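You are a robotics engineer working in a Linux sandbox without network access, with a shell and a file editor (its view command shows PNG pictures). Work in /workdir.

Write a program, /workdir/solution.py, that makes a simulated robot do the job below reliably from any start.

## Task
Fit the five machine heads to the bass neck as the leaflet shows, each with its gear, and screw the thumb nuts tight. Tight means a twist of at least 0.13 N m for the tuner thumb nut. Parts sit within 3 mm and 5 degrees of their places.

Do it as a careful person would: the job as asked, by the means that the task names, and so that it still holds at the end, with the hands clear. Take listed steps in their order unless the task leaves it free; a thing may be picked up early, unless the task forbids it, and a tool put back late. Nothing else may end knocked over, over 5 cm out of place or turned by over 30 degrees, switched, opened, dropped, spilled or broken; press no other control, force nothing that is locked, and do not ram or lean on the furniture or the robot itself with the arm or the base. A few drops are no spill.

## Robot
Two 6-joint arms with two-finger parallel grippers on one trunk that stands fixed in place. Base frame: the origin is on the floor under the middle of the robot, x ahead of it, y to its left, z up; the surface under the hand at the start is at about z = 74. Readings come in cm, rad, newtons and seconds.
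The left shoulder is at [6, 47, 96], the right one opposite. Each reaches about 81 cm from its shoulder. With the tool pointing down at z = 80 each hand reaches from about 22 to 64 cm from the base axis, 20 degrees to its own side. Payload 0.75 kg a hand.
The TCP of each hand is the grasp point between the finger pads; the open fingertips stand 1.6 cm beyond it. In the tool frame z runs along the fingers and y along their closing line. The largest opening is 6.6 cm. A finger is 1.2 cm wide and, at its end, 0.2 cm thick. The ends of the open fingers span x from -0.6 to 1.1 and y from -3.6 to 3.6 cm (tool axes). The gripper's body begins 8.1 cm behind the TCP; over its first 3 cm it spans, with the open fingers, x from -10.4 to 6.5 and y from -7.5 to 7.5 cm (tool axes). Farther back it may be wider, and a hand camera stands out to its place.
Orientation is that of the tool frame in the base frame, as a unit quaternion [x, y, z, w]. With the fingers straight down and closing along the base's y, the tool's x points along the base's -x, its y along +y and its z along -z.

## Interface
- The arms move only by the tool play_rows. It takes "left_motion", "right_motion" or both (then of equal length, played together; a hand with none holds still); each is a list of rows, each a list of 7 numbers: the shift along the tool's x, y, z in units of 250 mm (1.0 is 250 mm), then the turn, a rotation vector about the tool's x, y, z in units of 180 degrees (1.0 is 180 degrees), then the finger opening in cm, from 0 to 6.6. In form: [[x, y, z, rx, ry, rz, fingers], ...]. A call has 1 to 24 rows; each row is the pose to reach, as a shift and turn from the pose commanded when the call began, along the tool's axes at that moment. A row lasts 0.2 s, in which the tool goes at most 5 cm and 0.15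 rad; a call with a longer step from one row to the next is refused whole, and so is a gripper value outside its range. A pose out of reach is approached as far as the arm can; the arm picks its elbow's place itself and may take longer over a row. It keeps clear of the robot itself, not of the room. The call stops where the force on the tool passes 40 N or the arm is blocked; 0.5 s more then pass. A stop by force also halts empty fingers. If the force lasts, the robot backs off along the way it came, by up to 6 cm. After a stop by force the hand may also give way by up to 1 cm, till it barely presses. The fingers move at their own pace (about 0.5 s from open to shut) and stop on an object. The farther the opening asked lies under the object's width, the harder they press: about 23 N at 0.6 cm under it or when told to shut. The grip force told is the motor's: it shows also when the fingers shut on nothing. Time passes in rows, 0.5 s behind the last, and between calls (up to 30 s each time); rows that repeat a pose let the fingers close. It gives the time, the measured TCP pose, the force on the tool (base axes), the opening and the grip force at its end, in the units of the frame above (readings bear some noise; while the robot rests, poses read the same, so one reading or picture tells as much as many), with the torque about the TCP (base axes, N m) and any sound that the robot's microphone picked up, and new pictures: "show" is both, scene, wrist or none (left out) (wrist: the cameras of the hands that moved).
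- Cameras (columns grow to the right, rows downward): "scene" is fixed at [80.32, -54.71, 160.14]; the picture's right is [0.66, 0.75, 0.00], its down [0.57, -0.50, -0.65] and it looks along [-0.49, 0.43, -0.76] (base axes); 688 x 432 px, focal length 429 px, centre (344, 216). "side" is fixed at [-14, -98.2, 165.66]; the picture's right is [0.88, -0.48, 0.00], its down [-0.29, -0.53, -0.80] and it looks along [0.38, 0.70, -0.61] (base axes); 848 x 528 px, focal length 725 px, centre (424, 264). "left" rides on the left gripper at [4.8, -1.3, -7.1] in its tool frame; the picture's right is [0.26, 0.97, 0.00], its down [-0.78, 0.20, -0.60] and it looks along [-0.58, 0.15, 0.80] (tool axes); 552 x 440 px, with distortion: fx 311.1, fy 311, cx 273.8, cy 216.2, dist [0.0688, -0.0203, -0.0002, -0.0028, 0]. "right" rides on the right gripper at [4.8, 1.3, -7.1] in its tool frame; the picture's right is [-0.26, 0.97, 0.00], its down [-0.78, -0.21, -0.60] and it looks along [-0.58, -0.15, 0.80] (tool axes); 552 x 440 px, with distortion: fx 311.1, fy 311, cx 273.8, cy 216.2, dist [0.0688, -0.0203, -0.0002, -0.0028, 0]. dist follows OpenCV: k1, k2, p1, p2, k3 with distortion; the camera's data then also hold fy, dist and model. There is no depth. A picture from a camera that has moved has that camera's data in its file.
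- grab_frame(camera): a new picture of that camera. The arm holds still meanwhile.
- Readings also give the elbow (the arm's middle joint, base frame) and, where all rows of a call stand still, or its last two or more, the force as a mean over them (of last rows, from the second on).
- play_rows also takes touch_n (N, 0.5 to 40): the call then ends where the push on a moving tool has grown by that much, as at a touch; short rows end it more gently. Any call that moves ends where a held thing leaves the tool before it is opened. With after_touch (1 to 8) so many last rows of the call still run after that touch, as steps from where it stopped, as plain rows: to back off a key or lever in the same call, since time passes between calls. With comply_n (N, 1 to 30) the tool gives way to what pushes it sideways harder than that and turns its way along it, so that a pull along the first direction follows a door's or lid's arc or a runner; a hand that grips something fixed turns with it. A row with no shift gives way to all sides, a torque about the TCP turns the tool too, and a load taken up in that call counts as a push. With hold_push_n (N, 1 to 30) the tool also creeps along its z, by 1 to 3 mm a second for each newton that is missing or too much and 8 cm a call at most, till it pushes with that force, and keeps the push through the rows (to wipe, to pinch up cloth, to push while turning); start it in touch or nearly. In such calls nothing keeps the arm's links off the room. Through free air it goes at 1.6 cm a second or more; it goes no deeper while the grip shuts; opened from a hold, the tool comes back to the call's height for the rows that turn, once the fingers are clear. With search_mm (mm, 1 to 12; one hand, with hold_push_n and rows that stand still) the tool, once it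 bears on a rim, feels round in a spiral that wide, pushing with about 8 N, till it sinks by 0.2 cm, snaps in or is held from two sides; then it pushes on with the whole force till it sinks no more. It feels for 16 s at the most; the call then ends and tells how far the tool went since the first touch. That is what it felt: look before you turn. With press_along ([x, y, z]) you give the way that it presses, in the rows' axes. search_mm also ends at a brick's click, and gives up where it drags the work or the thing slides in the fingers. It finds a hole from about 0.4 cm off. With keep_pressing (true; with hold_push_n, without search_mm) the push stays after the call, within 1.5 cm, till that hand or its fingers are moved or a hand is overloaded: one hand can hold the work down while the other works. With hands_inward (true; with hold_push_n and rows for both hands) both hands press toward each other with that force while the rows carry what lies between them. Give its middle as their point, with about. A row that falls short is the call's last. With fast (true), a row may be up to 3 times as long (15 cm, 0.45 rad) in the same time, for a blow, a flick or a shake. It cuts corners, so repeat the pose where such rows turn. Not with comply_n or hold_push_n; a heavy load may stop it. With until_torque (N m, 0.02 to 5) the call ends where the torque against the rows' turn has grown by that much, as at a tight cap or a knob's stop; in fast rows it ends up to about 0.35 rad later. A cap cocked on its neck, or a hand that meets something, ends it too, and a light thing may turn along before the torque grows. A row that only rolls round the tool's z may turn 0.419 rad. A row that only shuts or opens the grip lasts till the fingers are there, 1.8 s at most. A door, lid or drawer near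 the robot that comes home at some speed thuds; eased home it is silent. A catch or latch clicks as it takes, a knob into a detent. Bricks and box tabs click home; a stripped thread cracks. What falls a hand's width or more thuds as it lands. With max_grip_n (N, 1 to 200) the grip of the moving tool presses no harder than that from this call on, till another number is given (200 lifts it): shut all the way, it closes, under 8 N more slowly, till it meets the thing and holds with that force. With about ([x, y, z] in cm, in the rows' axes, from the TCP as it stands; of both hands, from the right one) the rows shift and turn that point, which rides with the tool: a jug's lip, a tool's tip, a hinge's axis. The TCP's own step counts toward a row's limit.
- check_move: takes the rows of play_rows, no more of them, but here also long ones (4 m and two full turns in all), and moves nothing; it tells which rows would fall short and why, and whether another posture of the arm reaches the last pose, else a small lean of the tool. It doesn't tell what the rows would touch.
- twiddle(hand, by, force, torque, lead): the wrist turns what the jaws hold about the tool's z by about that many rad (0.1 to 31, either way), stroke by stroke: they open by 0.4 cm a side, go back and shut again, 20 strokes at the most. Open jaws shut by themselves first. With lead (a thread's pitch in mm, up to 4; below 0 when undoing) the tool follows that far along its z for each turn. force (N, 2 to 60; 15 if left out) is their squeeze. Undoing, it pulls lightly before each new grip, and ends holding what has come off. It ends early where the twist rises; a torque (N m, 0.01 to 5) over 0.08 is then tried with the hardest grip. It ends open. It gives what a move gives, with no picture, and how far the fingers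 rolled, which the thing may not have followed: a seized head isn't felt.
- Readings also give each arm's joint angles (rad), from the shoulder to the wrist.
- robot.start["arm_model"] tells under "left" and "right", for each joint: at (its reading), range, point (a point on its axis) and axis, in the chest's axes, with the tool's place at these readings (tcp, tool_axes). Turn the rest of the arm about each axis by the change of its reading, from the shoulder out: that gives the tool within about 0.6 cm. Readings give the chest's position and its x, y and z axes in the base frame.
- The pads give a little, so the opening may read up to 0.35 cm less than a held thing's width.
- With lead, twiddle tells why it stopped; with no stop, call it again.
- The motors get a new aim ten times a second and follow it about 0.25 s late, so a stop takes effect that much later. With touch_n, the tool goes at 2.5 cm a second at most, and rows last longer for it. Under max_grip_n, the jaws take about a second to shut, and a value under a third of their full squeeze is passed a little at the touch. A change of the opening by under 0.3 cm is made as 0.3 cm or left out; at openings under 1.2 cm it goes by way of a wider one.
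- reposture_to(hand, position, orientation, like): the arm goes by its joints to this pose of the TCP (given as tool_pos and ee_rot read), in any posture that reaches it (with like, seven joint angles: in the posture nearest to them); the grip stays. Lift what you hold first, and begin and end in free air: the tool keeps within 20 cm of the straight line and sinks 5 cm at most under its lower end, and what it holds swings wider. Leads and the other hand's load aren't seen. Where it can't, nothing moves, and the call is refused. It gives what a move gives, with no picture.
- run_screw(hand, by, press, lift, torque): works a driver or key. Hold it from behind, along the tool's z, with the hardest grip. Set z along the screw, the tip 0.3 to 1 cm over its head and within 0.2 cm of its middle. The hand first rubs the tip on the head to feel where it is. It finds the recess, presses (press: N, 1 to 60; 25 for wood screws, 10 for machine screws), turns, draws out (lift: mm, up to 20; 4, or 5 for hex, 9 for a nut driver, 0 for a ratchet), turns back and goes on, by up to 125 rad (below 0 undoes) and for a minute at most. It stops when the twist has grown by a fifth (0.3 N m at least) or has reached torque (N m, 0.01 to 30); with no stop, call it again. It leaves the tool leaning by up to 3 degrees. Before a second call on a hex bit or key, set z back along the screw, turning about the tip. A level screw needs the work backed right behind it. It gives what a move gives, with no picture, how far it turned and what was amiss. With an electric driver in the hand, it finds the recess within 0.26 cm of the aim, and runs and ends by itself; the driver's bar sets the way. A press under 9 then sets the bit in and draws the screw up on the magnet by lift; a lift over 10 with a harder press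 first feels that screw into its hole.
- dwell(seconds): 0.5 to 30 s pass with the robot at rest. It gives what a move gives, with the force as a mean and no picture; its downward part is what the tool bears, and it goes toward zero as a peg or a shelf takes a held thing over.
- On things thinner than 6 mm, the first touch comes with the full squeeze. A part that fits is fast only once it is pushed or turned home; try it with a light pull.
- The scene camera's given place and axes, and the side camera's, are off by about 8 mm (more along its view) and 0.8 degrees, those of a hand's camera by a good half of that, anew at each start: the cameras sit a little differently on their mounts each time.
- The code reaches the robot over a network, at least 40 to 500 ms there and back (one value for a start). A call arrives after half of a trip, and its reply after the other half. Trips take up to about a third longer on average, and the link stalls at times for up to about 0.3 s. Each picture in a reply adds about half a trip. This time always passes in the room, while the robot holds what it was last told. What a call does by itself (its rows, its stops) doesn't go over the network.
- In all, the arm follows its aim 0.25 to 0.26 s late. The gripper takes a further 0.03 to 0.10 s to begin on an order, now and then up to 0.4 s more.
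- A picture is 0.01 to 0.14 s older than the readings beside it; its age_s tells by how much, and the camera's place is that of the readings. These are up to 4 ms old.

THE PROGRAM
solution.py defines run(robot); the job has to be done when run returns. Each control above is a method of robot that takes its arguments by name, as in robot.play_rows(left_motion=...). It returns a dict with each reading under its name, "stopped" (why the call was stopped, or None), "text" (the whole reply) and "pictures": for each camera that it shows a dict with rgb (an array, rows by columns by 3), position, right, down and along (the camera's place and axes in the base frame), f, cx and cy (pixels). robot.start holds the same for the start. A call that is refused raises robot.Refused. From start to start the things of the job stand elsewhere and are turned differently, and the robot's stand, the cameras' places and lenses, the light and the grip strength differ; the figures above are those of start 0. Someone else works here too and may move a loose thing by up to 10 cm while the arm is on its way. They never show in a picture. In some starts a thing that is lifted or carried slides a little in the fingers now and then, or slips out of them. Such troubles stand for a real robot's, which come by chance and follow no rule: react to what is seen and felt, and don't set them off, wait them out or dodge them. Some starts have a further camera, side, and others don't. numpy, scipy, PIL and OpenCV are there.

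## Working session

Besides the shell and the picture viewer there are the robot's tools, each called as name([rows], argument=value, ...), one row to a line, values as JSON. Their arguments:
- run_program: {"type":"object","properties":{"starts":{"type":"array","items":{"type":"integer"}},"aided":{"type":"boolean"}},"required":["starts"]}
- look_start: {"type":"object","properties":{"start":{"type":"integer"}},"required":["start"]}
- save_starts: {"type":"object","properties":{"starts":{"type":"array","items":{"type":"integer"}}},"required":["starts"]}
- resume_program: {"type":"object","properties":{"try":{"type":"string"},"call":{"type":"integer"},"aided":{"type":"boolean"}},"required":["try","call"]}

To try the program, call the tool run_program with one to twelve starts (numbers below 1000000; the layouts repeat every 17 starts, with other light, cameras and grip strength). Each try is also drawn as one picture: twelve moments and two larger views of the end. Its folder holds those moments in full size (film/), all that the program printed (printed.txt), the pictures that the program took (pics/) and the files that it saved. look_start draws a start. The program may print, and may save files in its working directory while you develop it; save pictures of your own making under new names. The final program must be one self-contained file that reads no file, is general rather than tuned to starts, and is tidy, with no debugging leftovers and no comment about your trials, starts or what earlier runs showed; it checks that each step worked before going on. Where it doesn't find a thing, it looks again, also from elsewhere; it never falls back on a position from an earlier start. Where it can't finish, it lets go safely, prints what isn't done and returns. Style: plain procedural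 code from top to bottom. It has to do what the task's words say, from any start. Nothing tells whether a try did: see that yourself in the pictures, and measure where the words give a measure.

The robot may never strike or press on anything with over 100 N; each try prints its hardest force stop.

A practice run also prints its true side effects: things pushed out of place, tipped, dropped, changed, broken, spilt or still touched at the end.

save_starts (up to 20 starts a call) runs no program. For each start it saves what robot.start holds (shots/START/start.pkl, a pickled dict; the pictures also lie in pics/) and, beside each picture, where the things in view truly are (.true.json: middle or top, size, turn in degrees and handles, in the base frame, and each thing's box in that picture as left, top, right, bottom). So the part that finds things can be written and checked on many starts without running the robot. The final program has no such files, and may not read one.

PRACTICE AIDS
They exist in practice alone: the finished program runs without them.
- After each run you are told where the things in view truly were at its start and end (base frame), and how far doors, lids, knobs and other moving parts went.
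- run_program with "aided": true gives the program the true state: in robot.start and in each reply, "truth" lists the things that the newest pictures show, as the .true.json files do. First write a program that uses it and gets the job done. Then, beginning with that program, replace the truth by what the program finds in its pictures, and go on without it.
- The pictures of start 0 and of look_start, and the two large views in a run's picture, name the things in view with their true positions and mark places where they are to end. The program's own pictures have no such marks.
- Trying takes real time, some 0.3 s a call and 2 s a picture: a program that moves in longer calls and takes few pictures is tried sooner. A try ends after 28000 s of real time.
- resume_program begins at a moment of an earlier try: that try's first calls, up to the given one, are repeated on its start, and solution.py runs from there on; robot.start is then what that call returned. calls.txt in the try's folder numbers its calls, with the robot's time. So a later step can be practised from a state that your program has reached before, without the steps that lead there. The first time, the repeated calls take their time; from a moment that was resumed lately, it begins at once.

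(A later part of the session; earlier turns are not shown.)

```bash
cd /workdir && cat src/45_survey.py src/50_shapes.py
```

```text
def axes_for(lean, toward, roll):
    """Axes whose z points down, leaning toward a bearing, and whose x points away from the bearing roll."""
    return turn(lean * np.array([np.sin(toward), -np.cos(toward), 0])) @ rot_z(roll) @ DOWN


LOOKING = 4.2   # the least opening that leaves the camera a free view between the fingers
BEARINGS = np.arange(-180, 180, 20) * np.pi / 180
CAMERA_AXES = np.array([axes_for(lean, toward, roll) for lean in (0.15, 0.4, 0.65, 0.85)
                        for toward in BEARINGS[::1 if lean > 0.5 else 2] for roll in BEARINGS])


def viewpoints(hand, target, distance_, steepest):
    """Tool poses from which the hand's camera has a free view of the target, or else the least hindered ones."""
    R = CAMERA_AXES[-CAMERA_AXES[:, 2, 2] > np.cos(steepest)]
    C = np.tile(np.eye(4), (len(R), 1, 1))
    C[:, :3, :3], C[:, :3, 3] = R, target - R @ (distance_ * unit([0, -0.12, 1]))
    T = C @ inv(mount(hand))
    T = T[slack(joints_for(hand, T)) > 0.1]
    T = T[room(T, gripper_points(max(job.arm[hand].width, LOOKING))[::2], obstacles()) > 1.8]
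    sight = target + unit((T @ mount(hand))[:, None, :3, 3] - target) * np.arange(1.5, 9, 0.5)[:, None]
    above = [part for part in job.parts if part.seat is not None and target[2] < NECK_TOP - 1]
    free = distance(FURNITURE + solids_of(above), sight, 1).min(1)
    return T[free > min(0.6, free.max(initial=-1) - 0.3)]


def look(hand, target, distance_, count=1, steepest=0.9, earlier=()):
    """The earlier pictures of the target and so many more, all from well different directions."""
    park(OTHER[hand])
    arm, views = job.arm[hand], list(earlier)
    for farther in (1, 1.2, 1.5, 1.9):
        choices = viewpoints(hand, target, distance_ * farther, steepest)
        if len(choices) > 15:
            break
    if not len(choices):
        raise Trouble("the %s hand's camera can't get a view" % hand)
    joints, directions = joints_for(hand, choices), unit((choices @ mount(hand))[:, :3, 3] - target)
    for _ in range(count):
        apart = np.min([np.ones(len(choices))] + [norm(directions - unit(camera(view)[:3, 3] - target), axis=1) for view in views], 0)
        travel(hand, choices[np.argmax(apart - 0.1 * abs(joints - arm.q).max(1) + 0.3 * np.minimum(slack(joints), 0.4))])
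        views.append(snap(hand, max(arm.opening, LOOKING)))
    return views


def find_board(hand):
    """Look about until the holes of the headstock are found, first where the other hand has seen them."""
    s, views = SIDE[hand], []
    for _ in range(4 if job.arm[OTHER[hand]].views else 0):
        views = look(hand, HEADSTOCK, 25, 1, 0.7, views)
        if calibrate(hand, views[-1]):
            return True
    for x, y in [(51, 3), (51, 3 + 10 * s), (51, 3 - 10 * s), (60, 0), (42, 0), (55, -20), (55, 25)]:
        for roll, distance_ in ((0.5 * s, 30), (1.0 * s, 25)):
            R = axes_for(0.05, roll, roll)
            q = inverse(hand, pose(R, [x, y, NECK_TOP] - R @ apply(MOUNT[hand], [0, 0, distance_])))
            if slack(q) > -0.1:
                follow(hand, thinned(hand, joint_way(job.arm[hand].q, q)))
                if calibrate(hand, snap(hand)):
                    return True
    return False


def calibrate_arm(hand, count=10):
    """Take the pictures of the holes that teach the most about the arm."""
    arm = job.arm[hand]
    random, choices, lessons = np.random.default_rng(0), [], []
    targets = [(HEADSTOCK, d) for d in (15, 17, 19, 22, 26)] + [(HOLES[10:14].mean(0), 20), (HOLES[14:].mean(0), 22)]
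    for target, distance_ in targets[:7 if hand == "left" else 5]:
        poses = viewpoints(hand, target, distance_, 0.7)
        poses = poses[room(poses, gripper_points(WIDE)[::3], [CLUTTER]) > 2.5] if len(poses) else poses
        choices += list(random.permutation(poses)[:18])
    for T in choices:
        view = SimpleNamespace(**{**vars(arm.views[0]), "q": joints_for(hand, T), "maps": {}})
        pixels = project(view, apply(inv(camera(view)), HOLES))
        free = (pixels[:, 1] < 140) | (abs(pixels[:, 0] - view.K[0, 2]) < 0.45 * pixels[:, 1])
        view.holes = {k: pixels[k] for k in np.nonzero(in_frame(view, pixels, 15) & free)[0]}
        J = np.stack([hole_misses(view, arm.calibration + 1e-5 * e) / 1e-5 for e in np.eye(18)], 1) \
            if len(view.holes) > 5 else np.zeros((1, 18))
        lessons.append(J.T @ J / 0.5 ** 2)
    for _ in range(min(3 * count, len(choices))):
        if len(arm.views) >= count:
            return
        ways = abs(joints_for(hand, np.array(choices)) - arm.q).max(1)
        gains = np.linalg.slogdet(arm.information + np.array(lessons))[1] - np.linalg.slogdet(arm.information)[1]
        k = np.argmax(gains / (1 + ways * (3 if len(arm.views) < 3 else 0.5)))
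        lessons.pop(k)
        try:
            travel(hand, choices.pop(k))
        except Trouble:
            continue
        calibrate(hand, snap(hand))
    raise Trouble("the %s arm can't be calibrated" % hand)


# ---------------------------------------------------------------- the parts and their outlines in a picture

def drum(radius, low, high, at=(0, 0), n=24):
    return np.vstack([circle(radius, n, low), circle(radius, n, high)]) + [*at, 0]


PADDLE = np.array([5.35, 1.94, 0.69])


def head_pieces():
    """A machine head as convex pieces: z along its stud, x toward its paddle, the origin under its plate."""
    ring = drum(0.42, 0, 0.17, n=12)
    plate = np.vstack([ring + [x, y, 0] for x in (-1.12, 1.12) for y in (-1.03, 2.11)])
    paddle = np.vstack([drum(0.94, -0.18, 0.18, n=32), drum(1, -0.09, 0.09, n=32)])
    a = np.arctan2(paddle[:, 1], paddle[:, 0])
    paddle[:, :2] *= (1 - 0.035 * np.cos(3 * a) - 0.013 * np.cos(5 * a))[:, None] * [1.527, 1.675]
    return [plate, np.vstack([drum(0.69, -3.01, 0), circle(0.62, 24, -3.08)]), drum(0.33, 0.17, 0.82), drum(0.21, 0.82, 1.5),
            drum(0.17, -0.54, 0, PIN[:2]), drum(0.39, -1.23, 1.23, (1.94, 0.69))[:, [2, 0, 1]],
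            corners((1.23, 1.47), (1.53, 2.35), (0.17, 1.16)), corners((-1.47, -1.23), (1.53, 2.35), (0.17, 1.16)),
            drum(0.27, 1.47, 4.0, (1.94, 0.69))[:, [2, 0, 1]], paddle + PADDLE]


HEAD = SimpleNamespace(
    name="machine head", look="metal", size=7.0, faint=0.38, clear=0.48, middle=np.array([1.5, 1.0, 0.0]), pieces=head_pieces(),
    solids=[box([-1.54, -1.45, 0], [1.54, 2.53, 0.18]), rod([0, 0, -3.15], [0, 0, 0], 0.7), rod([0, 0, 0], [0, 0, 1.6], 0.34),
            rod([-1.25, 1.94, 0.69], [1.25, 1.94, 0.69], 0.42), rod([1.4, 1.94, 0.7], [4, 1.94, 0.7], 0.27),
            box([-1.48, 1.53, 0], [-1.22, 2.35, 1.17]), box([1.22, 1.53, 0], [1.48, 2.35, 1.17]),
            rod([5.3, 1.94, 0.5], [5.3, 1.94, 0.9], 1.68), rod([0, 1.9, -0.55], [0, 1.9, 0], 0.2)],
    core=np.vstack([corners((-1.1, 0, 1.1), (-1, 0.5, 2), [0.1]), corners((-0.3, 0.3), [0], (-1, -1.8, -2.7)), [[0, 0, 1.1]],
                    corners((-1, 0, 1, 2.2, 3.2), [1.94], [0.7]), circle(1.15, 8) + PADDLE, PADDLE]),
    usual=RACK_SEATS, turns=Rotation.random(4000, random_state=0).as_matrix(), doubt=[1, 1, 1, 0.3, 0.3, 0.3])
OVERHANG = SimpleNamespace(pieces=HEAD.pieces[-2:])   # the paddle and its shaft, which stand out over the mat
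AXIS_TURNS = np.array([np.eye(3)] + [rot_z(a) @ rot_y(tilt) for tilt in (0.5, 1.0, np.pi / 2) for a in np.arange(12) * np.pi / 6])
GEAR = SimpleNamespace(
    name="gear", look="brass", size=2.7, faint=0.5, clear=0.5, middle=np.array([0, 0, 0.35]), pieces=[drum(1.31, 0, 0.7, n=40)],
    solids=[rod([0, 0, 0], [0, 0, 0.7], 1.36)], core=drum(1.1, 0.1, 0.6, n=8),
    usual=[pose(p=peg) for peg in PEGS], turns=AXIS_TURNS, doubt=[1, 1, 1, 0.2, 0.2, 1e-3])
NUT = SimpleNamespace(
    name="thumb nut", look="black", size=2.0, faint=0.55, clear=0.48, middle=np.array([0, 0, 0.55]),
    pieces=[np.vstack([drum(0.885, 0, 0.95, n=32), circle(0.78, 32, 1.1)])],
    solids=[rod([0, 0, 0], [0, 0, 1.1], 0.9)], core=drum(0.75, 0.12, 0.95, n=8),
    usual=[], turns=AXIS_TURNS, doubt=[1, 1, 1, 0.2, 0.2, 1e-3])
# Colour differences count in full at an edge; brightness, which highlights spoil, counts a little.
EDGE_COLOURS = {"metal": np.float32([[1, -0.5, 0.08], [-1, -0.5, 0.08], [0, 0.95, 0.05]]),
                "brass": np.float32([[0.3, -0.5, 0.1], [-0.3, -0.5, 0.1], [0, 1.0, 0.05]]),
                "black": np.float32([[0.6, 0, 0], [0, 0.6, 0], [0, 0, 0.4]])}


def hull_mask(view, hulls):
    mask = np.zeros(view.rgb.shape[:2], np.uint8)
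    for hull in hulls:
        cv2.fillConvexPoly(mask, np.round(np.clip(hull, -3000, 3000) * 16).astype(np.int32), 1, shift=4)
    return mask


def hidden(view):
    """The pixels that the fingers of either hand cover."""
    if "hidden" not in view.maps:
        levels, hulls = np.r_[1.62, np.arange(1, -6.1, -0.5)], []
        other = inv(camera(view)) @ true_pose(OTHER[view.hand], view.other[0])
        for M, width in [(inv(mount(view.hand)), view.width)] + [(other, view.other[1])] * int(other[2, 3] > 5):
            for side in (-1, 1):
                pixels = project(view, apply(M, finger(side, width, levels)))
                pixels = pixels.reshape(len(levels), -1, 2).astype(np.float32)
                hulls += [cv2.convexHull(np.vstack(pixels[k:k + 2]))[:, 0] for k in range(len(levels) - 1)]
        view.maps["hidden"] = cv2.dilate(hull_mask(view, hulls), np.ones((7, 7), np.uint8))
    return view.maps["hidden"]


def ramp(value, none, full):
    return np.clip((value - none) / (full - none), 0, 1)


def likeness(view, look):
    """For each pixel, 0 to 1: how much it looks like metal, brass (with its glare or matt) or black plastic."""
    if look not in view.maps:
        rgb = cv2.GaussianBlur(view.rgb.astype(np.float32), (0, 0), 0.7)
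        rgb *= 1 + (view.gains - 1) * ramp(rgb.min(2, keepdims=True), 250, 210)
        red, blue = tints(rgb)
        green = rgb[..., 1]
        if look == "metal":
            like = ramp(red, 0.5, 0.1) * ramp(blue - 0.04 * ramp(green, 170, 220), -0.17, -0.08)
        elif look == "matt brass":
            like = ramp(blue - np.interp(red, [0.05, 0.3, 0.4, 0.55], [-0.3, -0.52, -0.52, -0.2]), 0, -0.12)
        elif look == "brass":
            like = np.maximum(likeness(view, "matt brass"), 0.65 * ramp(green, 185, 205) * ramp(red, 0.11, 0.06))
        else:
            grey = ramp(red, 0.5, 0.25) * ramp(red, -0.14, -0.06) * ramp(blue, -0.25, -0.15)
            shade = rgb.max(2) / np.percentile(rgb.max(2)[::8, ::8], 65)
            like = np.maximum(grey * ramp(green, 180, 150) * ramp(shade, 1.0, 0.8), ramp(shade, 0.44, 0.28))
        view.maps[look] = like.astype(np.float32)
    return view.maps[look]


def outline(view, M, shape, spacing=2.5):
    """The visible outline of a part at M in the camera's frame: its points, their pixels and normals."""
    hulls, rows = [], []
    for piece in shape.pieces:
        pixels = project(view, apply(M, piece))
        order = cv2.convexHull(pixels.astype(np.float32), returnPoints=False)[:, 0]
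        loop = np.r_[order, order[0]]
        sides = np.diff(pixels[loop], axis=0) + 1e-9
        length = np.r_[0, np.cumsum(norm(sides, axis=1))]
        at = np.arange(spacing / 2, min(length[-1], 2000), spacing)
        k = np.searchsorted(length, at) - 1
        share = ((at - length[k]) / (length[k + 1] - length[k]))[:, None]
        rows.append(np.c_[piece[loop[k]] * (1 - share) + piece[loop[k + 1]] * share, unit(sides[k][:, ::-1] * [1, -1])])
        hulls.append(pixels[order])
    rows = np.vstack(rows)
    pixels = project(view, apply(M, rows[:, :3]))
    beside = pixels + 2.2 * rows[:, 3:]
    seen = in_frame(view, beside)
    x, y = np.round(beside[seen]).astype(int).T
    seen[seen] = (hull_mask(view, hulls) | hidden(view))[y, x] == 0
    C, local = camera(view), apply(M, rows[:, :3])
    seen &= distance(WOOD, apply(C, local - unit(local) * np.array([0.3, 1.2, 2.5])[:, None, None]), 0.1).min(0) > -0.15
    return rows[seen, :3], pixels[seen], rows[seen, 3:]


def edges(view, look, pixels, normals, reach):
    """How far along each normal the part's edge lies, and how clear it is."""
    if "edge " + look not in view.maps:
        view.maps["edge " + look] = (view.rgb * view.gains) @ EDGE_COLOURS[look]
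    steps = np.arange(-reach - 2, reach + 2.1, 0.5)
    lines = pixels[:, None] + steps[:, None] * normals[:, None]
    colour, like, at = sample(view.maps["edge " + look], lines), sample(likeness(view, look), lines), steps[4:-4]
    change = norm(colour[:, 5:-3] - colour[:, 3:-5], axis=2)
    merit = np.sqrt(change) * np.maximum(like[:, :-8] - like[:, 8:] + 0.15, 0.02) * np.exp(-0.5 * (at / reach) ** 2)
    change *= abs(at - at[merit.argmax(1)][:, None]) < 1.3
    w = np.maximum(change - change.max(1, keepdims=True) / 2, 0) + 1e-9
    return (w * at).sum(1) / w.sum(1), np.clip(merit.max(1) / 2, 0, 1)


def fit(shape, sights, T, spread, reaches, frame=None):
    """Fit a part's pose to sights, each a view with the pose of T's frame in its camera.

    The spread holds for shifts and turns in the given frame, or else in the part's own. The last unknown is by how
    many pixels the picture widens the part. Gives the pose and the share of the outline that lies on an edge.
    """
    frame = T if frame is None else frame
    x, share, inner = np.zeros(7), 0.0, inv(frame) @ T
    for reach in reaches:
        found = []
        for view, M in sights:
            points, pixels, normals = outline(view, M @ nudged(frame, x) @ inner, shape, max(2.0, reach / 2))
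            if len(points):
                offset, weight = edges(view, shape.look, pixels, normals, reach)
                found.append((view, M, points, pixels + offset[:, None] * normals, normals, weight))
        if not found:
            return T, 0.0

        def misses(y):
            P = nudged(frame, y) @ inner
            return np.concatenate([(((project(view, apply(M @ P, points)) - goal) * normals).sum(1) + y[6]) * weight
                                   for view, M, points, goal, normals, weight in found])

        x = solve(misses, x, [*spread, 0.3], max(reach / 5, 0.5), 2)[0]
        weight = np.concatenate([f[5] for f in found])
        share = np.mean(weight * (abs(misses(x)) < 1.2 * weight))
    return nudged(frame, x) @ inner, float(share)


def silhouette(view, M, shape):
    """The pixels that a part at M in the camera's frame covers."""
    return hull_mask(view, [cv2.convexHull(project(view, apply(M, piece)).astype(np.float32))[:, 0] for piece in shape.pieces])


def on_board(views):
    return [(view, inv(camera(view))) for view in views]


def in_hand(views):
    return [(view, inv(mount(view.hand))) for view in views]
```

```bash
cd /workdir && cat src/55_find.py
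```

```text
# ---------------------------------------------------------------- finding the parts

SEARCHED = (-20.2, -53), (19, 72)   # the bench from its near edge to the leaflet
WOOD_CUTS = {z: (distance(WOOD, np.stack(np.meshgrid(np.arange(-10, 20, 0.2), np.arange(-55, 55, 0.2), [z]), -1)[:, :, 0]) < 0.1)
             .astype(np.float32) for z in (77.8, 78.6, 79.1)}


def behind_wood(eye, points):
    """1 for each point that the neck or a rack hides from the eye."""
    behind = np.zeros(points.shape[:2], np.float32)
    for z, cut in WOOD_CUTS.items():
        share = (z - points[..., 2:]) / np.maximum(eye[2] - points[..., 2:], 0.1)
        crossing = (points + share * (eye - points))[..., :2]
        behind = np.maximum(behind, sample(cut, (crossing + [10, 55]) / 0.2) * (share[..., 0] > 0))
    return behind


def evidence(views, look, points, blur):
    """How much the pictures agree that each point has this look."""
    flat = points.reshape(len(points), -1, 3)
    total, count = np.zeros(flat.shape[:2], np.float32), np.zeros(flat.shape[:2], np.float32)
    for view in views:
        local = apply(inv(camera(view)), flat)
        pixels = project(view, local)
        seen = (in_frame(view, pixels) & (local[..., 2] > 4)) * (1 - sample(hidden(view).astype(np.float32), pixels))
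        seen *= 1 - behind_wood(camera(view)[:3, 3], flat)
        like = cv2.GaussianBlur(likeness(view, look), (0, 0), blur * view.K[0, 0] / max(np.median(local[..., 2]), 10))
        total += seen * np.log(sample(like, pixels) + 0.08)
        count += seen
    return (np.exp(total / np.maximum(count, 0.01)) - 0.08).reshape(points.shape[:-1]) * (count > 0.5).reshape(points.shape[:-1])


def rivals(shape):
    """The known parts that leave no room for another of this shape: its like, and those that were seen clearly."""
    return [part for part in job.parts if part.shape is shape or part.seat is not None or part.quality > 0.65]


def candidates(views, shape, low, high):
    """Places in a stretch of the bench where such a part may lie, the likeliest first."""
    cell, low, high = 0.3, np.maximum(low, SEARCHED[0]), np.minimum(high, SEARCHED[1])
    xs, ys, zs = np.arange(low[0], high[0], cell), np.arange(low[1], high[1], cell), np.arange(74.5, 80.6, 0.7)
    points = np.stack(np.meshgrid(xs, ys, zs, indexing="ij"), -1)
    height = distance(FURNITURE, points)
    field = evidence(views, shape.look, points, 0.15) * (height > 0.25) * (height < shape.size / 2)
    field *= (distance(solids_of([part for part in rivals(shape) if part.seat is None]), points, 1.0) > 0.6).all(2, keepdims=True)
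    field *= distance(solids_of([part for part in job.parts if part.seat is not None]), points, 1.0) > 0.6
    top = ndimage.gaussian_filter(field.max(2), shape.size / 4 / cell) - ndimage.gaussian_filter(field.max(2), shape.size * 0.7 / cell)
    peaks = np.argwhere((top == ndimage.maximum_filter(top, int(0.7 * shape.size / cell))) & (top > 0.06))
    levels = ndimage.gaussian_filter(field, [shape.size / 4 / cell] * 2 + [0.5]).argmax(2)
    return [points[i, j, levels[i, j]] for i, j in sorted(peaks, key=lambda p: -top[tuple(p)])]


def cover(views, shape, T):
    """How much of the part's silhouette has its look, and by how many pixels that outweighs the rest."""
    like = np.concatenate([likeness(view, shape.look)[silhouette(view, M @ T, shape) > hidden(view)] for view, M in views])
    return like.sum() / max(len(like), 1), (2 * like - 1).sum()


def guesses(views, shape, near, count):
    """Rough poses that put the part's core where the pictures show its look."""
    cell, half = 0.25, 32
    steps = np.arange(-half, half + 1) * cell
    field = evidence(views, shape.look, near + np.stack(np.meshgrid(steps, steps, steps, indexing="ij"), -1), 0.2).ravel()
    strides = np.array([len(steps) ** 2, len(steps), 1])
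    reach = np.arange(-4, 5) * (2 if shape is HEAD else 1)
    shifts = corners(reach, reach, reach[1:-1] * 1.5).astype(int)
    cores = np.round((shape.core - shape.middle) @ np.swapaxes(shape.turns, 1, 2) / cell).astype(int)
    starts, moves = ((cores + half) @ strides).astype(np.int32), (shifts @ strides).astype(np.int32)
    lows = (shape.turns[:, 2] @ (np.vstack(shape.pieces)[::3] - shape.middle).T).min(1)
    scores = np.stack([field[starts + m].mean(1) for m in moves], 1)
    scores[near[2] + shifts[:, 2] * cell + lows[:, None] < TABLE_TOP - 0.5] = 0
    found = []
    for k in np.argsort(-scores.max(1))[:count]:
        R = shape.turns[k]
        found.append(pose(R, near + shifts[scores[k].argmax()] * cell - R @ shape.middle))
    return found


def standing(shape, near):
    """The pose of a gear or nut that stands level on whatever is under this place."""
    pegs = [T for T in shape.usual if norm((T[:3, 3] - near)[:2]) < 1]
    line = near * [1, 1, 0] + np.arange(TABLE_TOP, near[2] + 0.3, 0.05)[:, None] * UP
    return pegs[0] if pegs else pose(p=near * [1, 1, 0] + line[distance(BENCH + WOOD, line) < 0.01, 2].max(initial=TABLE_TOP) * UP)


def blanked(view, mask):
    return SimpleNamespace(**{**vars(view), "maps": {**view.maps, "hidden": mask | hidden(view)}})


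def past_wood(view, z):
    """The view with the wood blanked out where it hides the level z."""
    C, (rows, columns) = camera(view), view.rgb.shape[:2]
    pixels = np.stack(np.meshgrid(np.arange(1, columns, 3), np.arange(1, rows, 3)), -1)
    behind = behind_wood(C[:3, 3], on_level(view, C, pixels, z).reshape(*pixels.shape[:2], 3))
    return blanked(view, (cv2.resize(behind, (columns, rows)) > 0.9).astype(np.uint8))


def past_paddles(view):
    """The view with the paddles of the fitted machine heads blanked out."""
    mask, M = hidden(view), inv(camera(view))
    for part in job.parts:
        if part.shape is HEAD and part.seat is not None:
            mask = mask | cv2.dilate(silhouette(view, M @ part.T, OVERHANG), np.ones((7, 7), np.uint8))
    return blanked(view, mask)


def stands_out(views, T):
    """0 to 1: whether some picture shows a nut at T blacker, or less red, than its surroundings. Shadows stay red."""
    best = 0.0
    for view, M in views:
        whole = silhouette(view, M @ T, NUT)
        ring = cv2.dilate(whole, np.ones((15, 15), np.uint8)) > cv2.dilate(whole, np.ones((7, 7), np.uint8))
        inside, around = whole > hidden(view), ring > hidden(view)
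        if inside.sum() > max(0.4 * whole.sum(), 20) and around.sum() > 10:
            like, red = likeness(view, NUT.look), tints(cv2.GaussianBlur(view.rgb * view.gains, (0, 0), 0.7))[0]
            greyest = np.percentile(red[inside], 25)
            blacker = ramp(like[inside].mean() - np.percentile(like[ring], 75), 0.2, 0.68) * ramp(greyest, 0.42, 0.28)
            best = max(best, blacker, ramp(np.percentile(red[around], 25) - greyest, 0.25, 0.45))
    return best


def locate(views, shape, near, likely=()):
    """The pose of the part that lies near a place, and how well it fits (0 to 1). Standing level is preferred."""
    views = [v for v in views if in_frame(v, project(v, apply(inv(camera(v)), near)), 20)]
    views = [past_wood(view, near[2]) for view in views] if shape is NUT else views
    sights, starts, best = on_board(views), [], (None, 0.0, -np.inf)
    if not views:
        return best[:2]
    rough = sorted(guesses(views, shape, near, 120), key=lambda T: -cover(sights, shape, T)[1])
    for T in [T for T in [*likely, *shape.usual] if norm(apply(T, shape.middle) - near) < shape.size] + rough:
        if len(starts) < (8 if shape is HEAD else 4) and all(gap(T, other)[1] > 0.5 for other, _, _ in starts):
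            starts.append((T, shape.doubt, 0.0))
    if shape is not HEAD:
        starts.append((standing(shape, near), [1, 1, 0.02, 1e-3, 1e-3, 1e-3], 0.3))
    for T, spread, favour in starts:
        T, share = fit(shape, sights, T, spread, [10, 8, 6, 4, 3, 2])
        like, area = cover(sights, shape, T)
        if area * (0.5 + share) + favour * abs(area) > best[2]:
            best = T, min(share, like), area * (0.5 + share) + favour * abs(area)
    return best[0], best[1] * (stands_out(sights, best[0]) if shape is NUT else 1)


def shows_hole(views, T, z):
    """Above zero if the pictures show a hole in the nut's end at z, below zero if they show none."""
    vote = 0.0
    for view, M in on_board(views):
        facing = -unit(apply(M @ T, [0, 0, z])) @ (M @ T)[:3, 2] * np.sign(z - NUT.middle[2])
        bright = view.rgb.mean(2, dtype=np.float32) + 3
        inner, outer = (np.median(sample(bright, project(view, apply(M @ T, circle(r, 16, z)))[None])) for r in (0.12, 0.52))
        vote += max(facing - 0.2, 0) * (0.82 - inner / outer)
    return vote


def right_way_up(views, shape, T):
    """A gear has no top; a nut has its hole at the lower end."""
    over = turned(np.eye(4), [np.pi, 0, 0], shape.middle)
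    T = T @ over if T[2, 2] < 0 and shape is not HEAD else T
    return T @ over if shape is NUT and shows_hole(views, T, 1.1) > shows_hole(views, T, 0) else T


def middle_of(part):
    return apply(part.T, part.shape.middle)


def nearer_hand(place):
    return min(SIDE, key=lambda hand: norm((shoulder(hand) - job.arm[hand].calibration[12:15] - place)[:2]))


def overlaps(shape, T, parts):
    return np.mean(distance(solids_of(parts), apply(T, shape.core)) < 0.35) > 0.15


def plausible(part, T):
    """Whether a part can be at this pose: on the bench, resting on something, and not inside anything."""
    core, others = apply(T, part.shape.core), part_solids(part)
    gaps = distance(GROUND + others, apply(T, np.vstack(part.shape.pieces)))
    return gaps.min() < 0.7 and np.mean(distance(BENCH + WOOD, core) < -0.25) < 0.35 and SEARCHED[0][0] < core[:, 0].mean() < SEARCHED[1][0]


def loose(shape):
    return [part for part in job.parts if part.shape is shape and part.seat is None]


def missing(shape):
    """How many parts of this shape are not on their seats yet."""
    return len(SEATS) - sum(part.shape is shape and part.seat is not None for part in job.parts)


def forget(parts):
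    job.parts = [part for part in job.parts if all(part is not gone for gone in parts)]


def list_parts(views, shape, low, high):
    """Add the parts of this shape that the pictures show in a stretch of the bench; of too many, the clearest stay."""
    views, tried = [past_paddles(view) for view in views], []
    for _ in range(2):
        places = [p for p in candidates(views, shape, low, high) if all(norm(p - old) > 0.5 for old in tried)][:12]
        tried += places
        for T, quality in sorted([locate(views, shape, p) for p in places], key=lambda found: -found[1]):
            quality += 0.15 * (quality > 0 and any(gap(T, usual)[0] < 0.5 for usual in shape.usual))
            part = SimpleNamespace(shape=shape, T=T, quality=quality, seat=None, tries=0, flats=0, firm=0, worked=[])
            if quality > shape.faint and not overlaps(shape, T, rivals(shape)) and plausible(part, T):
                job.parts.append(part)
    forget(sorted(loose(shape), key=lambda part: -part.quality)[missing(shape) + (shape is HEAD):])


def survey(shapes):
    """Look over the whole bench, each time from other places, and list the loose parts of these shapes anew."""
    views, again = [], job.surveys > 0
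    job.surveys += 1
    for x, y in [(-10, 4), (-10, -12), (-10, -28), (10, -28), (10, -12), (10, 4),
                 (10, 21), (-10, 20), (-10, 37), (-10, 54), (8, 56), (9, 39)]:
        target = np.array([x, y, MAT_TOP + 1]) + again * job.random.uniform(-4, 4, 3) * [1, 1, 0]
        try:
            views += look(nearer_hand(target), target, 30, 1, 0.7 if again else 0.45)
        except Trouble as trouble:
            print("Skipped a view:", trouble)
    [keep(v, 'survey') for v in views]  # DEV
    for shape in shapes:
        forget(loose(shape))
        list_parts(views, shape, *SEARCHED)


def inspect(part):
    """Take a close look at a loose part and at the heads around it. If it isn't there, it is struck off the list."""
    shape, near = part.shape, middle_of(part)
    views = look(nearer_hand(near), near, 19 if shape is HEAD else 14, 3)
    T, part.quality = locate([past_paddles(view) for view in views], shape, near, [part.T])
    alike = [other for other in job.parts if other.shape is shape and other is not part]
    [keep(v, 'inspect', shape=shape.look, **({} if T is None else {'H': T})) for v in views]  # DEV
    if part.quality < shape.clear or not plausible(part, T) or overlaps(shape, T, [other for other in alike if other.seat is not None]):
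        forget([part])
        list_parts(views, shape, near[:2] - 11, near[:2] + 11)
        raise Trouble("no %s lies where one was seen" % shape.name)
    sunk = 0 if shape is HEAD else max(-distance(BENCH, apply(T, shape.pieces[0])).min(), 0)
    part.T = shifted(right_way_up(views, shape, T), sunk * UP)
    forget([other for other in alike if overlaps(shape, other.T, [part])])
    if shape is HEAD:
        list_parts(views, HEAD, near[:2] - 9, near[:2] + 9)


def past_others(view, part):
    """The view with those parts blanked out that may stand in front of this one."""
    mask, M = hidden(view), inv(camera(view))
    for other in job.parts:
        if other is not part and middle_of(other)[2] > middle_of(part)[2] - 0.2 and norm(middle_of(other) - middle_of(part)) < 12:
            mask = mask | cv2.dilate(silhouette(view, M @ other.T, other.shape), np.ones((9, 9), np.uint8))
    return blanked(view, mask)


def refit(part, views, spread, reaches=(6, 4, 3, 2), start=None):
    """The part's pose as these pictures have it, and whether they show it at all. The spread is in the board's axes."""
    sights = on_board([past_others(view, part) for view in views])
    T = part.T if start is None else start
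    T, share = fit(part.shape, sights, T, spread, reaches, pose(p=apply(T, part.shape.middle)))
    return T, min(share, cover(sights, part.shape, T)[0])
```

```bash
cd /workdir && cat src/60_grasps.py
```

```text
# ---------------------------------------------------------------- grasps, and the way from one to the next

TIP = np.array([0.39, 0.0, 1.62])   # the middle of the fingertips' edge
LEANS = np.radians([-62, -58, -54, -50, -46, -41, -35, -28, -20, -10, 0, 10, 20, 28, 35, 41, 46, 50, 54, 58, 62])


def pinches(name, frame, depth, bearings, leans, width, play_, cost):
    """Grasps about the frame's z: the fingers close across it and their lowest corner lies depth below its origin."""
    grasps = []
    for bearing in np.radians(bearings):
        for lean in leans:
            R, edge = DOWN @ rot_y(lean), 0.51 * np.sign(lean)
            corner = np.array([edge * np.cos(2 * lean), 0, -depth])
            T = frame @ pose(rot_z(bearing)) @ pose(R, corner - R @ (TIP - [edge, 0, 0]))
            grasps.append(SimpleNamespace(name=name, T=T, width=width, opening=width + 2 * play_, cost=cost + 0.3 * lean ** 2))
    return grasps


def fits_round(shape, grasp):
    """Whether the fingers pass the rest of the part as they close."""
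    dense = np.linspace(1.62, -6, 40)
    fingers = np.vstack([finger(side, opening, dense) for side in (-1, 1)
                         for opening in np.linspace(grasp.width + 0.3, grasp.opening + 0.2, 3)])
    fingers = np.vstack([fingers, (fingers[:-2] + fingers[2:]) / 2])
    return distance(shape.solids, apply(grasp.T, fingers)).min() > 0.11


def head_grasps():
    round_ = np.arange(0, 360, 7.5)
    grasps = pinches("stud and worm", pose(p=[0, 1.0, 0.7]), 0.38, (0, 180), LEANS, 2.69, 0.55, 0.0)
    grasps += pinches("stud", pose(p=[0, 0, 0.7]), 0.38, round_, LEANS, 0.68, 0.6, 0.9)
    for leans, cost in (LEANS[LEANS >= 0], 0.1), (LEANS[LEANS < 0], 0.9):
        grasps += pinches("plate", pose(p=[0, 0, 0.09]), 0.4, (90, 270), leans, 3.08, 0.55, cost)
    grasps += pinches("paddle", pose(p=PADDLE), 0.5, range(0, 360, 30), LEANS[4:-4:2], 3.3, 0.55, 0.8)
    for a in np.radians(range(0, 360, 30)):
        grasps += pinches("post", pose(rot_z(a) @ rot_y(np.pi / 2), [0, 0, -1.9]), 0.5, (0, 180), LEANS[4:-4:2], 1.38, 0.6, 0.6)
    grasps += pinches("post", pose(rot_x(np.pi), [0, 0, -1.9]), 0.5, range(0, 360, 30), LEANS[7:-7:3], 1.38, 0.6, 0.6)
    return [grasp for grasp in grasps if fits_round(HEAD, grasp)]


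def nut_grasps():
    """The first kind serves to screw a nut on; the others get it out of a corner or turn it up."""
    middle = pose(p=NUT.middle)
    grasps = pinches("rim", middle, 0.35, [0], np.r_[LEANS, np.radians([-52, -48])], 1.75, 0.575, 0.0)
    grasps += pinches("top", middle, -0.05, [0], LEANS[3:-3], 1.75, 0.35, 0.7)
    for tilt in (-0.22, 0.22):
        grasps += pinches("top", middle @ pose(rot_x(tilt)), 0.05, [0], LEANS[3:-3], 1.75, 0.35, 0.9)
    grasps += pinches("foot", middle @ pose(rot_x(np.pi)), 0.35, [0], LEANS[::2], 1.75, 0.575, 0.0)
    for along, cost in (0, 0.2), (-0.3, 0.9), (0.3, 0.9):
        grasps += pinches("side", middle @ pose(rot_y(np.pi / 2), along * UP), 0.3, (0, 180), LEANS[6:-6], 1.75, 0.35, cost)
    return grasps + pinches("ends", middle @ pose(rot_y(np.pi / 2)), 0.3, (90, 270), LEANS[6:-6], 1.1, 0.45, 0.2)


def tilted(up):
    """The turns, at all bearings, that make this direction of a part point up."""
    return [rot_z(a) @ Rotation.align_vectors([UP], [up])[0].as_matrix() for a in np.radians(range(0, 360, 20))]


SPINS = np.array([pose(rot_z(a)) for a in np.radians(range(0, 360, 10))])
HEAD.grasps, HEAD.spins = head_grasps(), SPINS[:1]
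GEAR.grasps, GEAR.spins = pinches("rim", pose(p=[0, 0, 0.35]), 0.25, [0], LEANS, 2.65, 0.5, 0.0), SPINS
NUT.grasps, NUT.spins = nut_grasps(), SPINS
# How each part is laid down for another grasp, the best way first; and further ways, from which it may topple into that one.
HEAD.rests, HEAD.detours = tilted([0.1, -0.844, 0.527]), tilted([0.2, -0.98, 0]) + tilted([-0.45, -0.3, 0.84]) + tilted([0, -0.14, -0.99])
GEAR.rests, GEAR.detours = [np.eye(3)], []
NUT.rests, NUT.detours = [np.eye(3)] * 3 + [rot_z(a) @ rot_y(np.pi / 2) for a in np.radians(range(0, 360, 45))], []
# How far each part needs room to rise, and how far it is lifted before it can be drawn back along the fingers.
HEAD.rise, GEAR.rise, NUT.rise = 4.0, 1.8, 1.6
HEAD.lift, GEAR.lift, NUT.lift = 4.0, 1.8, 0.4
# Fingers that stand closer than this don't hold the part, whichever way it has turned.
HEAD.thinnest, GEAR.thinnest, NUT.thinnest = 0.25, 0.55, 0.9
# How far a part may be from where it was seen (board's axes), and how far it may slide in the fingers (tool's axes).
HEAD.shift, HEAD.slide = [0.3, 0.3, 0.05, 0.02, 0.02, 0.03], [0.2, 0.06, 0.2, 0.15, 0.15, 0.15]
GEAR.shift = NUT.shift = [0.3, 0.3, 0.01, 0.002, 0.002, 0.002]
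GEAR.slide = NUT.slide = [0.1, 0.02, 0.1, 0.005, 0.05, 0.005]


def backed(T, by):
    """Tool poses drawn back along the fingers."""
    return T @ pose(p=[0, 0, -by])


def grasp_costs(hand, grasps, places, solids, rise):
    """How awkward each grasp is on a part at each of these places, with room to rise; infinite if it can't be done."""
    T = (places[:, None] @ np.array([grasp.T for grasp in grasps])).reshape(-1, 4, 4)
    openings, costs = np.tile([grasp.opening for grasp in grasps], len(places)), np.full(len(T), np.inf)
    for opening in np.unique(openings):
        k = np.flatnonzero((openings == opening) & (T[:, 2, 2] < -0.4))
        points = np.vstack([gripper_points(opening), BETWEEN_FINGERS])
        if len(k):
            reach = np.min([slack(joints_for(hand, P)) for P in (T[k], backed(T[k], 3), shifted(T[k], rise * UP))], 0)
            k, reach = k[reach > 0.01], reach[reach > 0.01]
            free = room(T[k], points, solids, 0.1) > 0.05
            k, reach = k[free], reach[free]
            beside = np.minimum(room(shifted(T[k], 0.4 * UP), points, solids, 0.45), room(backed(T[k], 3), points, solids, 0.45))
            tight = 2.5 * (0.45 - beside) + 12 * np.maximum(0.3 - reach, 0) ** 2 + 0.4 * (1 + T[k, 2, 2])
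            costs[k] = np.where(beside > 0.05, tight, np.inf)
    return costs.reshape(len(places), -1) + [grasp.cost for grasp in grasps]


def cost_table(choices, places, spins, solids, rise):
    """The costs by place, by spin about the part's axis, and by choice of hand and grasp."""
    table = np.zeros((len(places) * len(spins), len(choices)))
    for hand in SIDE:
        own = [k for k, choice in enumerate(choices) if choice[0] == hand]
        if own and len(places):
            table[:, own] = grasp_costs(hand, [choices[k][1] for k in own], (places[:, None] @ spins).reshape(-1, 4, 4), solids, rise)
    return table.reshape(len(places), len(spins), len(choices))


def easiest(shape, choices, places, solids, rise):
    """For each place and each choice of hand and grasp: the least cost, and the part's pose spun to suit it."""
    table = cost_table(choices, places, shape.spins, solids, rise)
    return table.min(1), places[:, None] @ shape.spins[table.argmin(1)]


def eased(solids, give):
    """The obstacles made this much smaller, but for the height of the bench and the mat."""
    return shrunk(solids[:len(BENCH)], [give, give, 0]) + shrunk(solids[len(BENCH):], give)


GIVES = (0, 0.2, 0.4)   # by how much the margins are given up, step by step, where nothing else is possible
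NOTCH = np.radians(5)
STROKES = {3: 1.5, 4: 0.8, 5: 0.55, 6: 0.4, 9: 0.0}   # half a stroke's length in notches, and what its shortness costs


def strokes(choices, place, solids):
    """For each choice of hand and grasp, the best stroke about a stud: its cost, the nut's pose midway, half its length."""
    spins = np.array([pose(rot_z(a)) for a in np.arange(72) * NOTCH])
    fit_ = [k for k, (_, grasp) in enumerate(choices) if grasp.name == "rim"]
    table = np.full((len(spins), len(choices)), np.inf)
    for give in GIVES:
        table[:, fit_] = cost_table([choices[k] for k in fit_], place[None], spins, eased(solids, give), NUT.rise)[0]
        costs = np.vstack([np.max([np.roll(table, k, 0) for k in range(-half, half + 1)], 0) + extra for half, extra in STROKES.items()])
        if np.isfinite(costs).any():
            break
    kind, spin = np.divmod(costs.argmin(0), len(spins))
    return costs.min(0), place @ spins[spin], np.array(list(STROKES))[kind] * NOTCH


def all_choices(shape):
    return [(hand, grasp) for hand in SIDE for grasp in shape.grasps]


def resting_places(part, rests):
    """Poses, turned as these rests are, in which the part lies free on the mat between the two arms."""
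    shape, solids, places = part.shape, obstacles(part)[len(BENCH):], []
    spots = corners((-12, -9), range(4, 29, 6), [0]) if shape is HEAD else corners((-13.5, -10.5), range(-8, 23, 6), [0])
    for spot in spots:
        for R in rests:
            low = (np.vstack(shape.pieces) @ R[2]).min()
            places.append(pose(R, (spot - R @ shape.middle) * [1, 1, 0] + (MAT_TOP - low) * UP))
    places = np.array(places)
    points = skin(shape.solids, 1.0) @ np.swapaxes(places[:, :3, :3], 1, 2) + places[:, None, :3, 3]
    places = places[(distance(solids, points).min(1) > (1.2 if shape is HEAD else 2.5)) & (points[..., 0].min(1) > -16.5)]
    return job.random.permutation(places)[:60 if shape is HEAD else 16]


def pick_costs(part, choices, solids):
    """What it costs to take the part where it lies. Grasps that failed there cost more, and tight ones come last."""
    for give in GIVES:
        costs, poses = (row[0] for row in easiest(part.shape, choices, part.T[None], eased(solids, give), part.shape.rise))
        if np.isfinite(costs).any():
            break
    for k, (hand, grasp) in enumerate(choices):
        costs[k] += sum(0.7 * (gap(T, poses[k] @ grasp.T) < np.array([2, 0.35])).all() for other, T in job.failed if other == hand)
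    return costs + 3 * give, poses


def with_rests(part, choices, table, poses, rests):
    """The likelier choices, with their costs and poses at the start, at the goal and at places on the mat."""
    count = 110 if part.shape is HEAD else 30
    usable = [np.argsort(row + job.random.uniform(0, 1.5, len(row)))[:min(np.isfinite(row).sum(), count)] for row in table]
    chosen = np.unique(np.concatenate([*usable, [table.sum(0).argmin()]]))
    choices = [choices[k] for k in chosen]
    more = easiest(part.shape, choices, shifted(resting_places(part, rests), 0.1 * UP), obstacles(part), 3)
    return choices, np.vstack([table[:, chosen], more[0]]), np.vstack([poses[:, chosen], shifted(more[1], -0.1 * UP)])


def best_move(shape, choices, table, poses):
    """The first move of the cheapest chain to the goal, or else the one that leaves the part lying best."""
    to_go = np.r_[np.inf, 0, 40 - 10 * poses[2:, 0, 2, :3] @ shape.rests[0][2]]
    for _ in range(3):
        onward = (table + to_go[:, None]).min(0)
        to_go[2:] = np.minimum(to_go[2:], 0.6 + (table[2:] + onward).min(1))
    total = table[0] + table + to_go[:, None]
    place, k = np.unravel_index(total.argmin(), total.shape)
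    return SimpleNamespace(hand=choices[k][0], grasp=choices[k][1], start=poses[0, k], end=poses[place, k], last=place == 1,
                           cost=total[place, k])


def plan(part, goal):
    """The next move of a part toward its goal: straight there, or to a place on the mat that serves better.

    With no goal, any place on the mat will do. Gives the hand, the grasp, the part's pose before and after as the
    grasp has them, and whether that is the goal.
    """
    shape, solids, choices = part.shape, obstacles(part), all_choices(part.shape)
    first = pick_costs(part, choices, solids)
    if goal is None:
        last = np.full(len(choices), np.inf), first[1]
    elif shape is NUT:
        last = strokes(choices, goal, solids)
    else:
        costs, ends = easiest(shape, choices, np.array([goal, shifted(goal, 0.4 * UP)]), solids, shape.rise)
        higher = np.isinf(costs[0]) & [grasp.name == "plate" for _, grasp in choices]
        last = np.where(higher, costs[1], costs[0]), np.where(higher[:, None, None], ends[1], ends[0])
    ends = choices, np.array([first[0], last[0]]), np.array([first[1], last[1]])
    step = best_move(shape, *ends)
    if np.isinf(step.cost) or step.cost > last[0].min() + 1.2:
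        step = best_move(shape, *with_rests(part, *ends, shape.rests))
    if np.isinf(step.cost):
        step = best_move(shape, *with_rests(part, *ends, shape.detours + tilted(part.T[2, :3])))
    if np.isinf(step.cost):
        raise Trouble("no hand can get hold of the %s" % shape.name)
    return step
```

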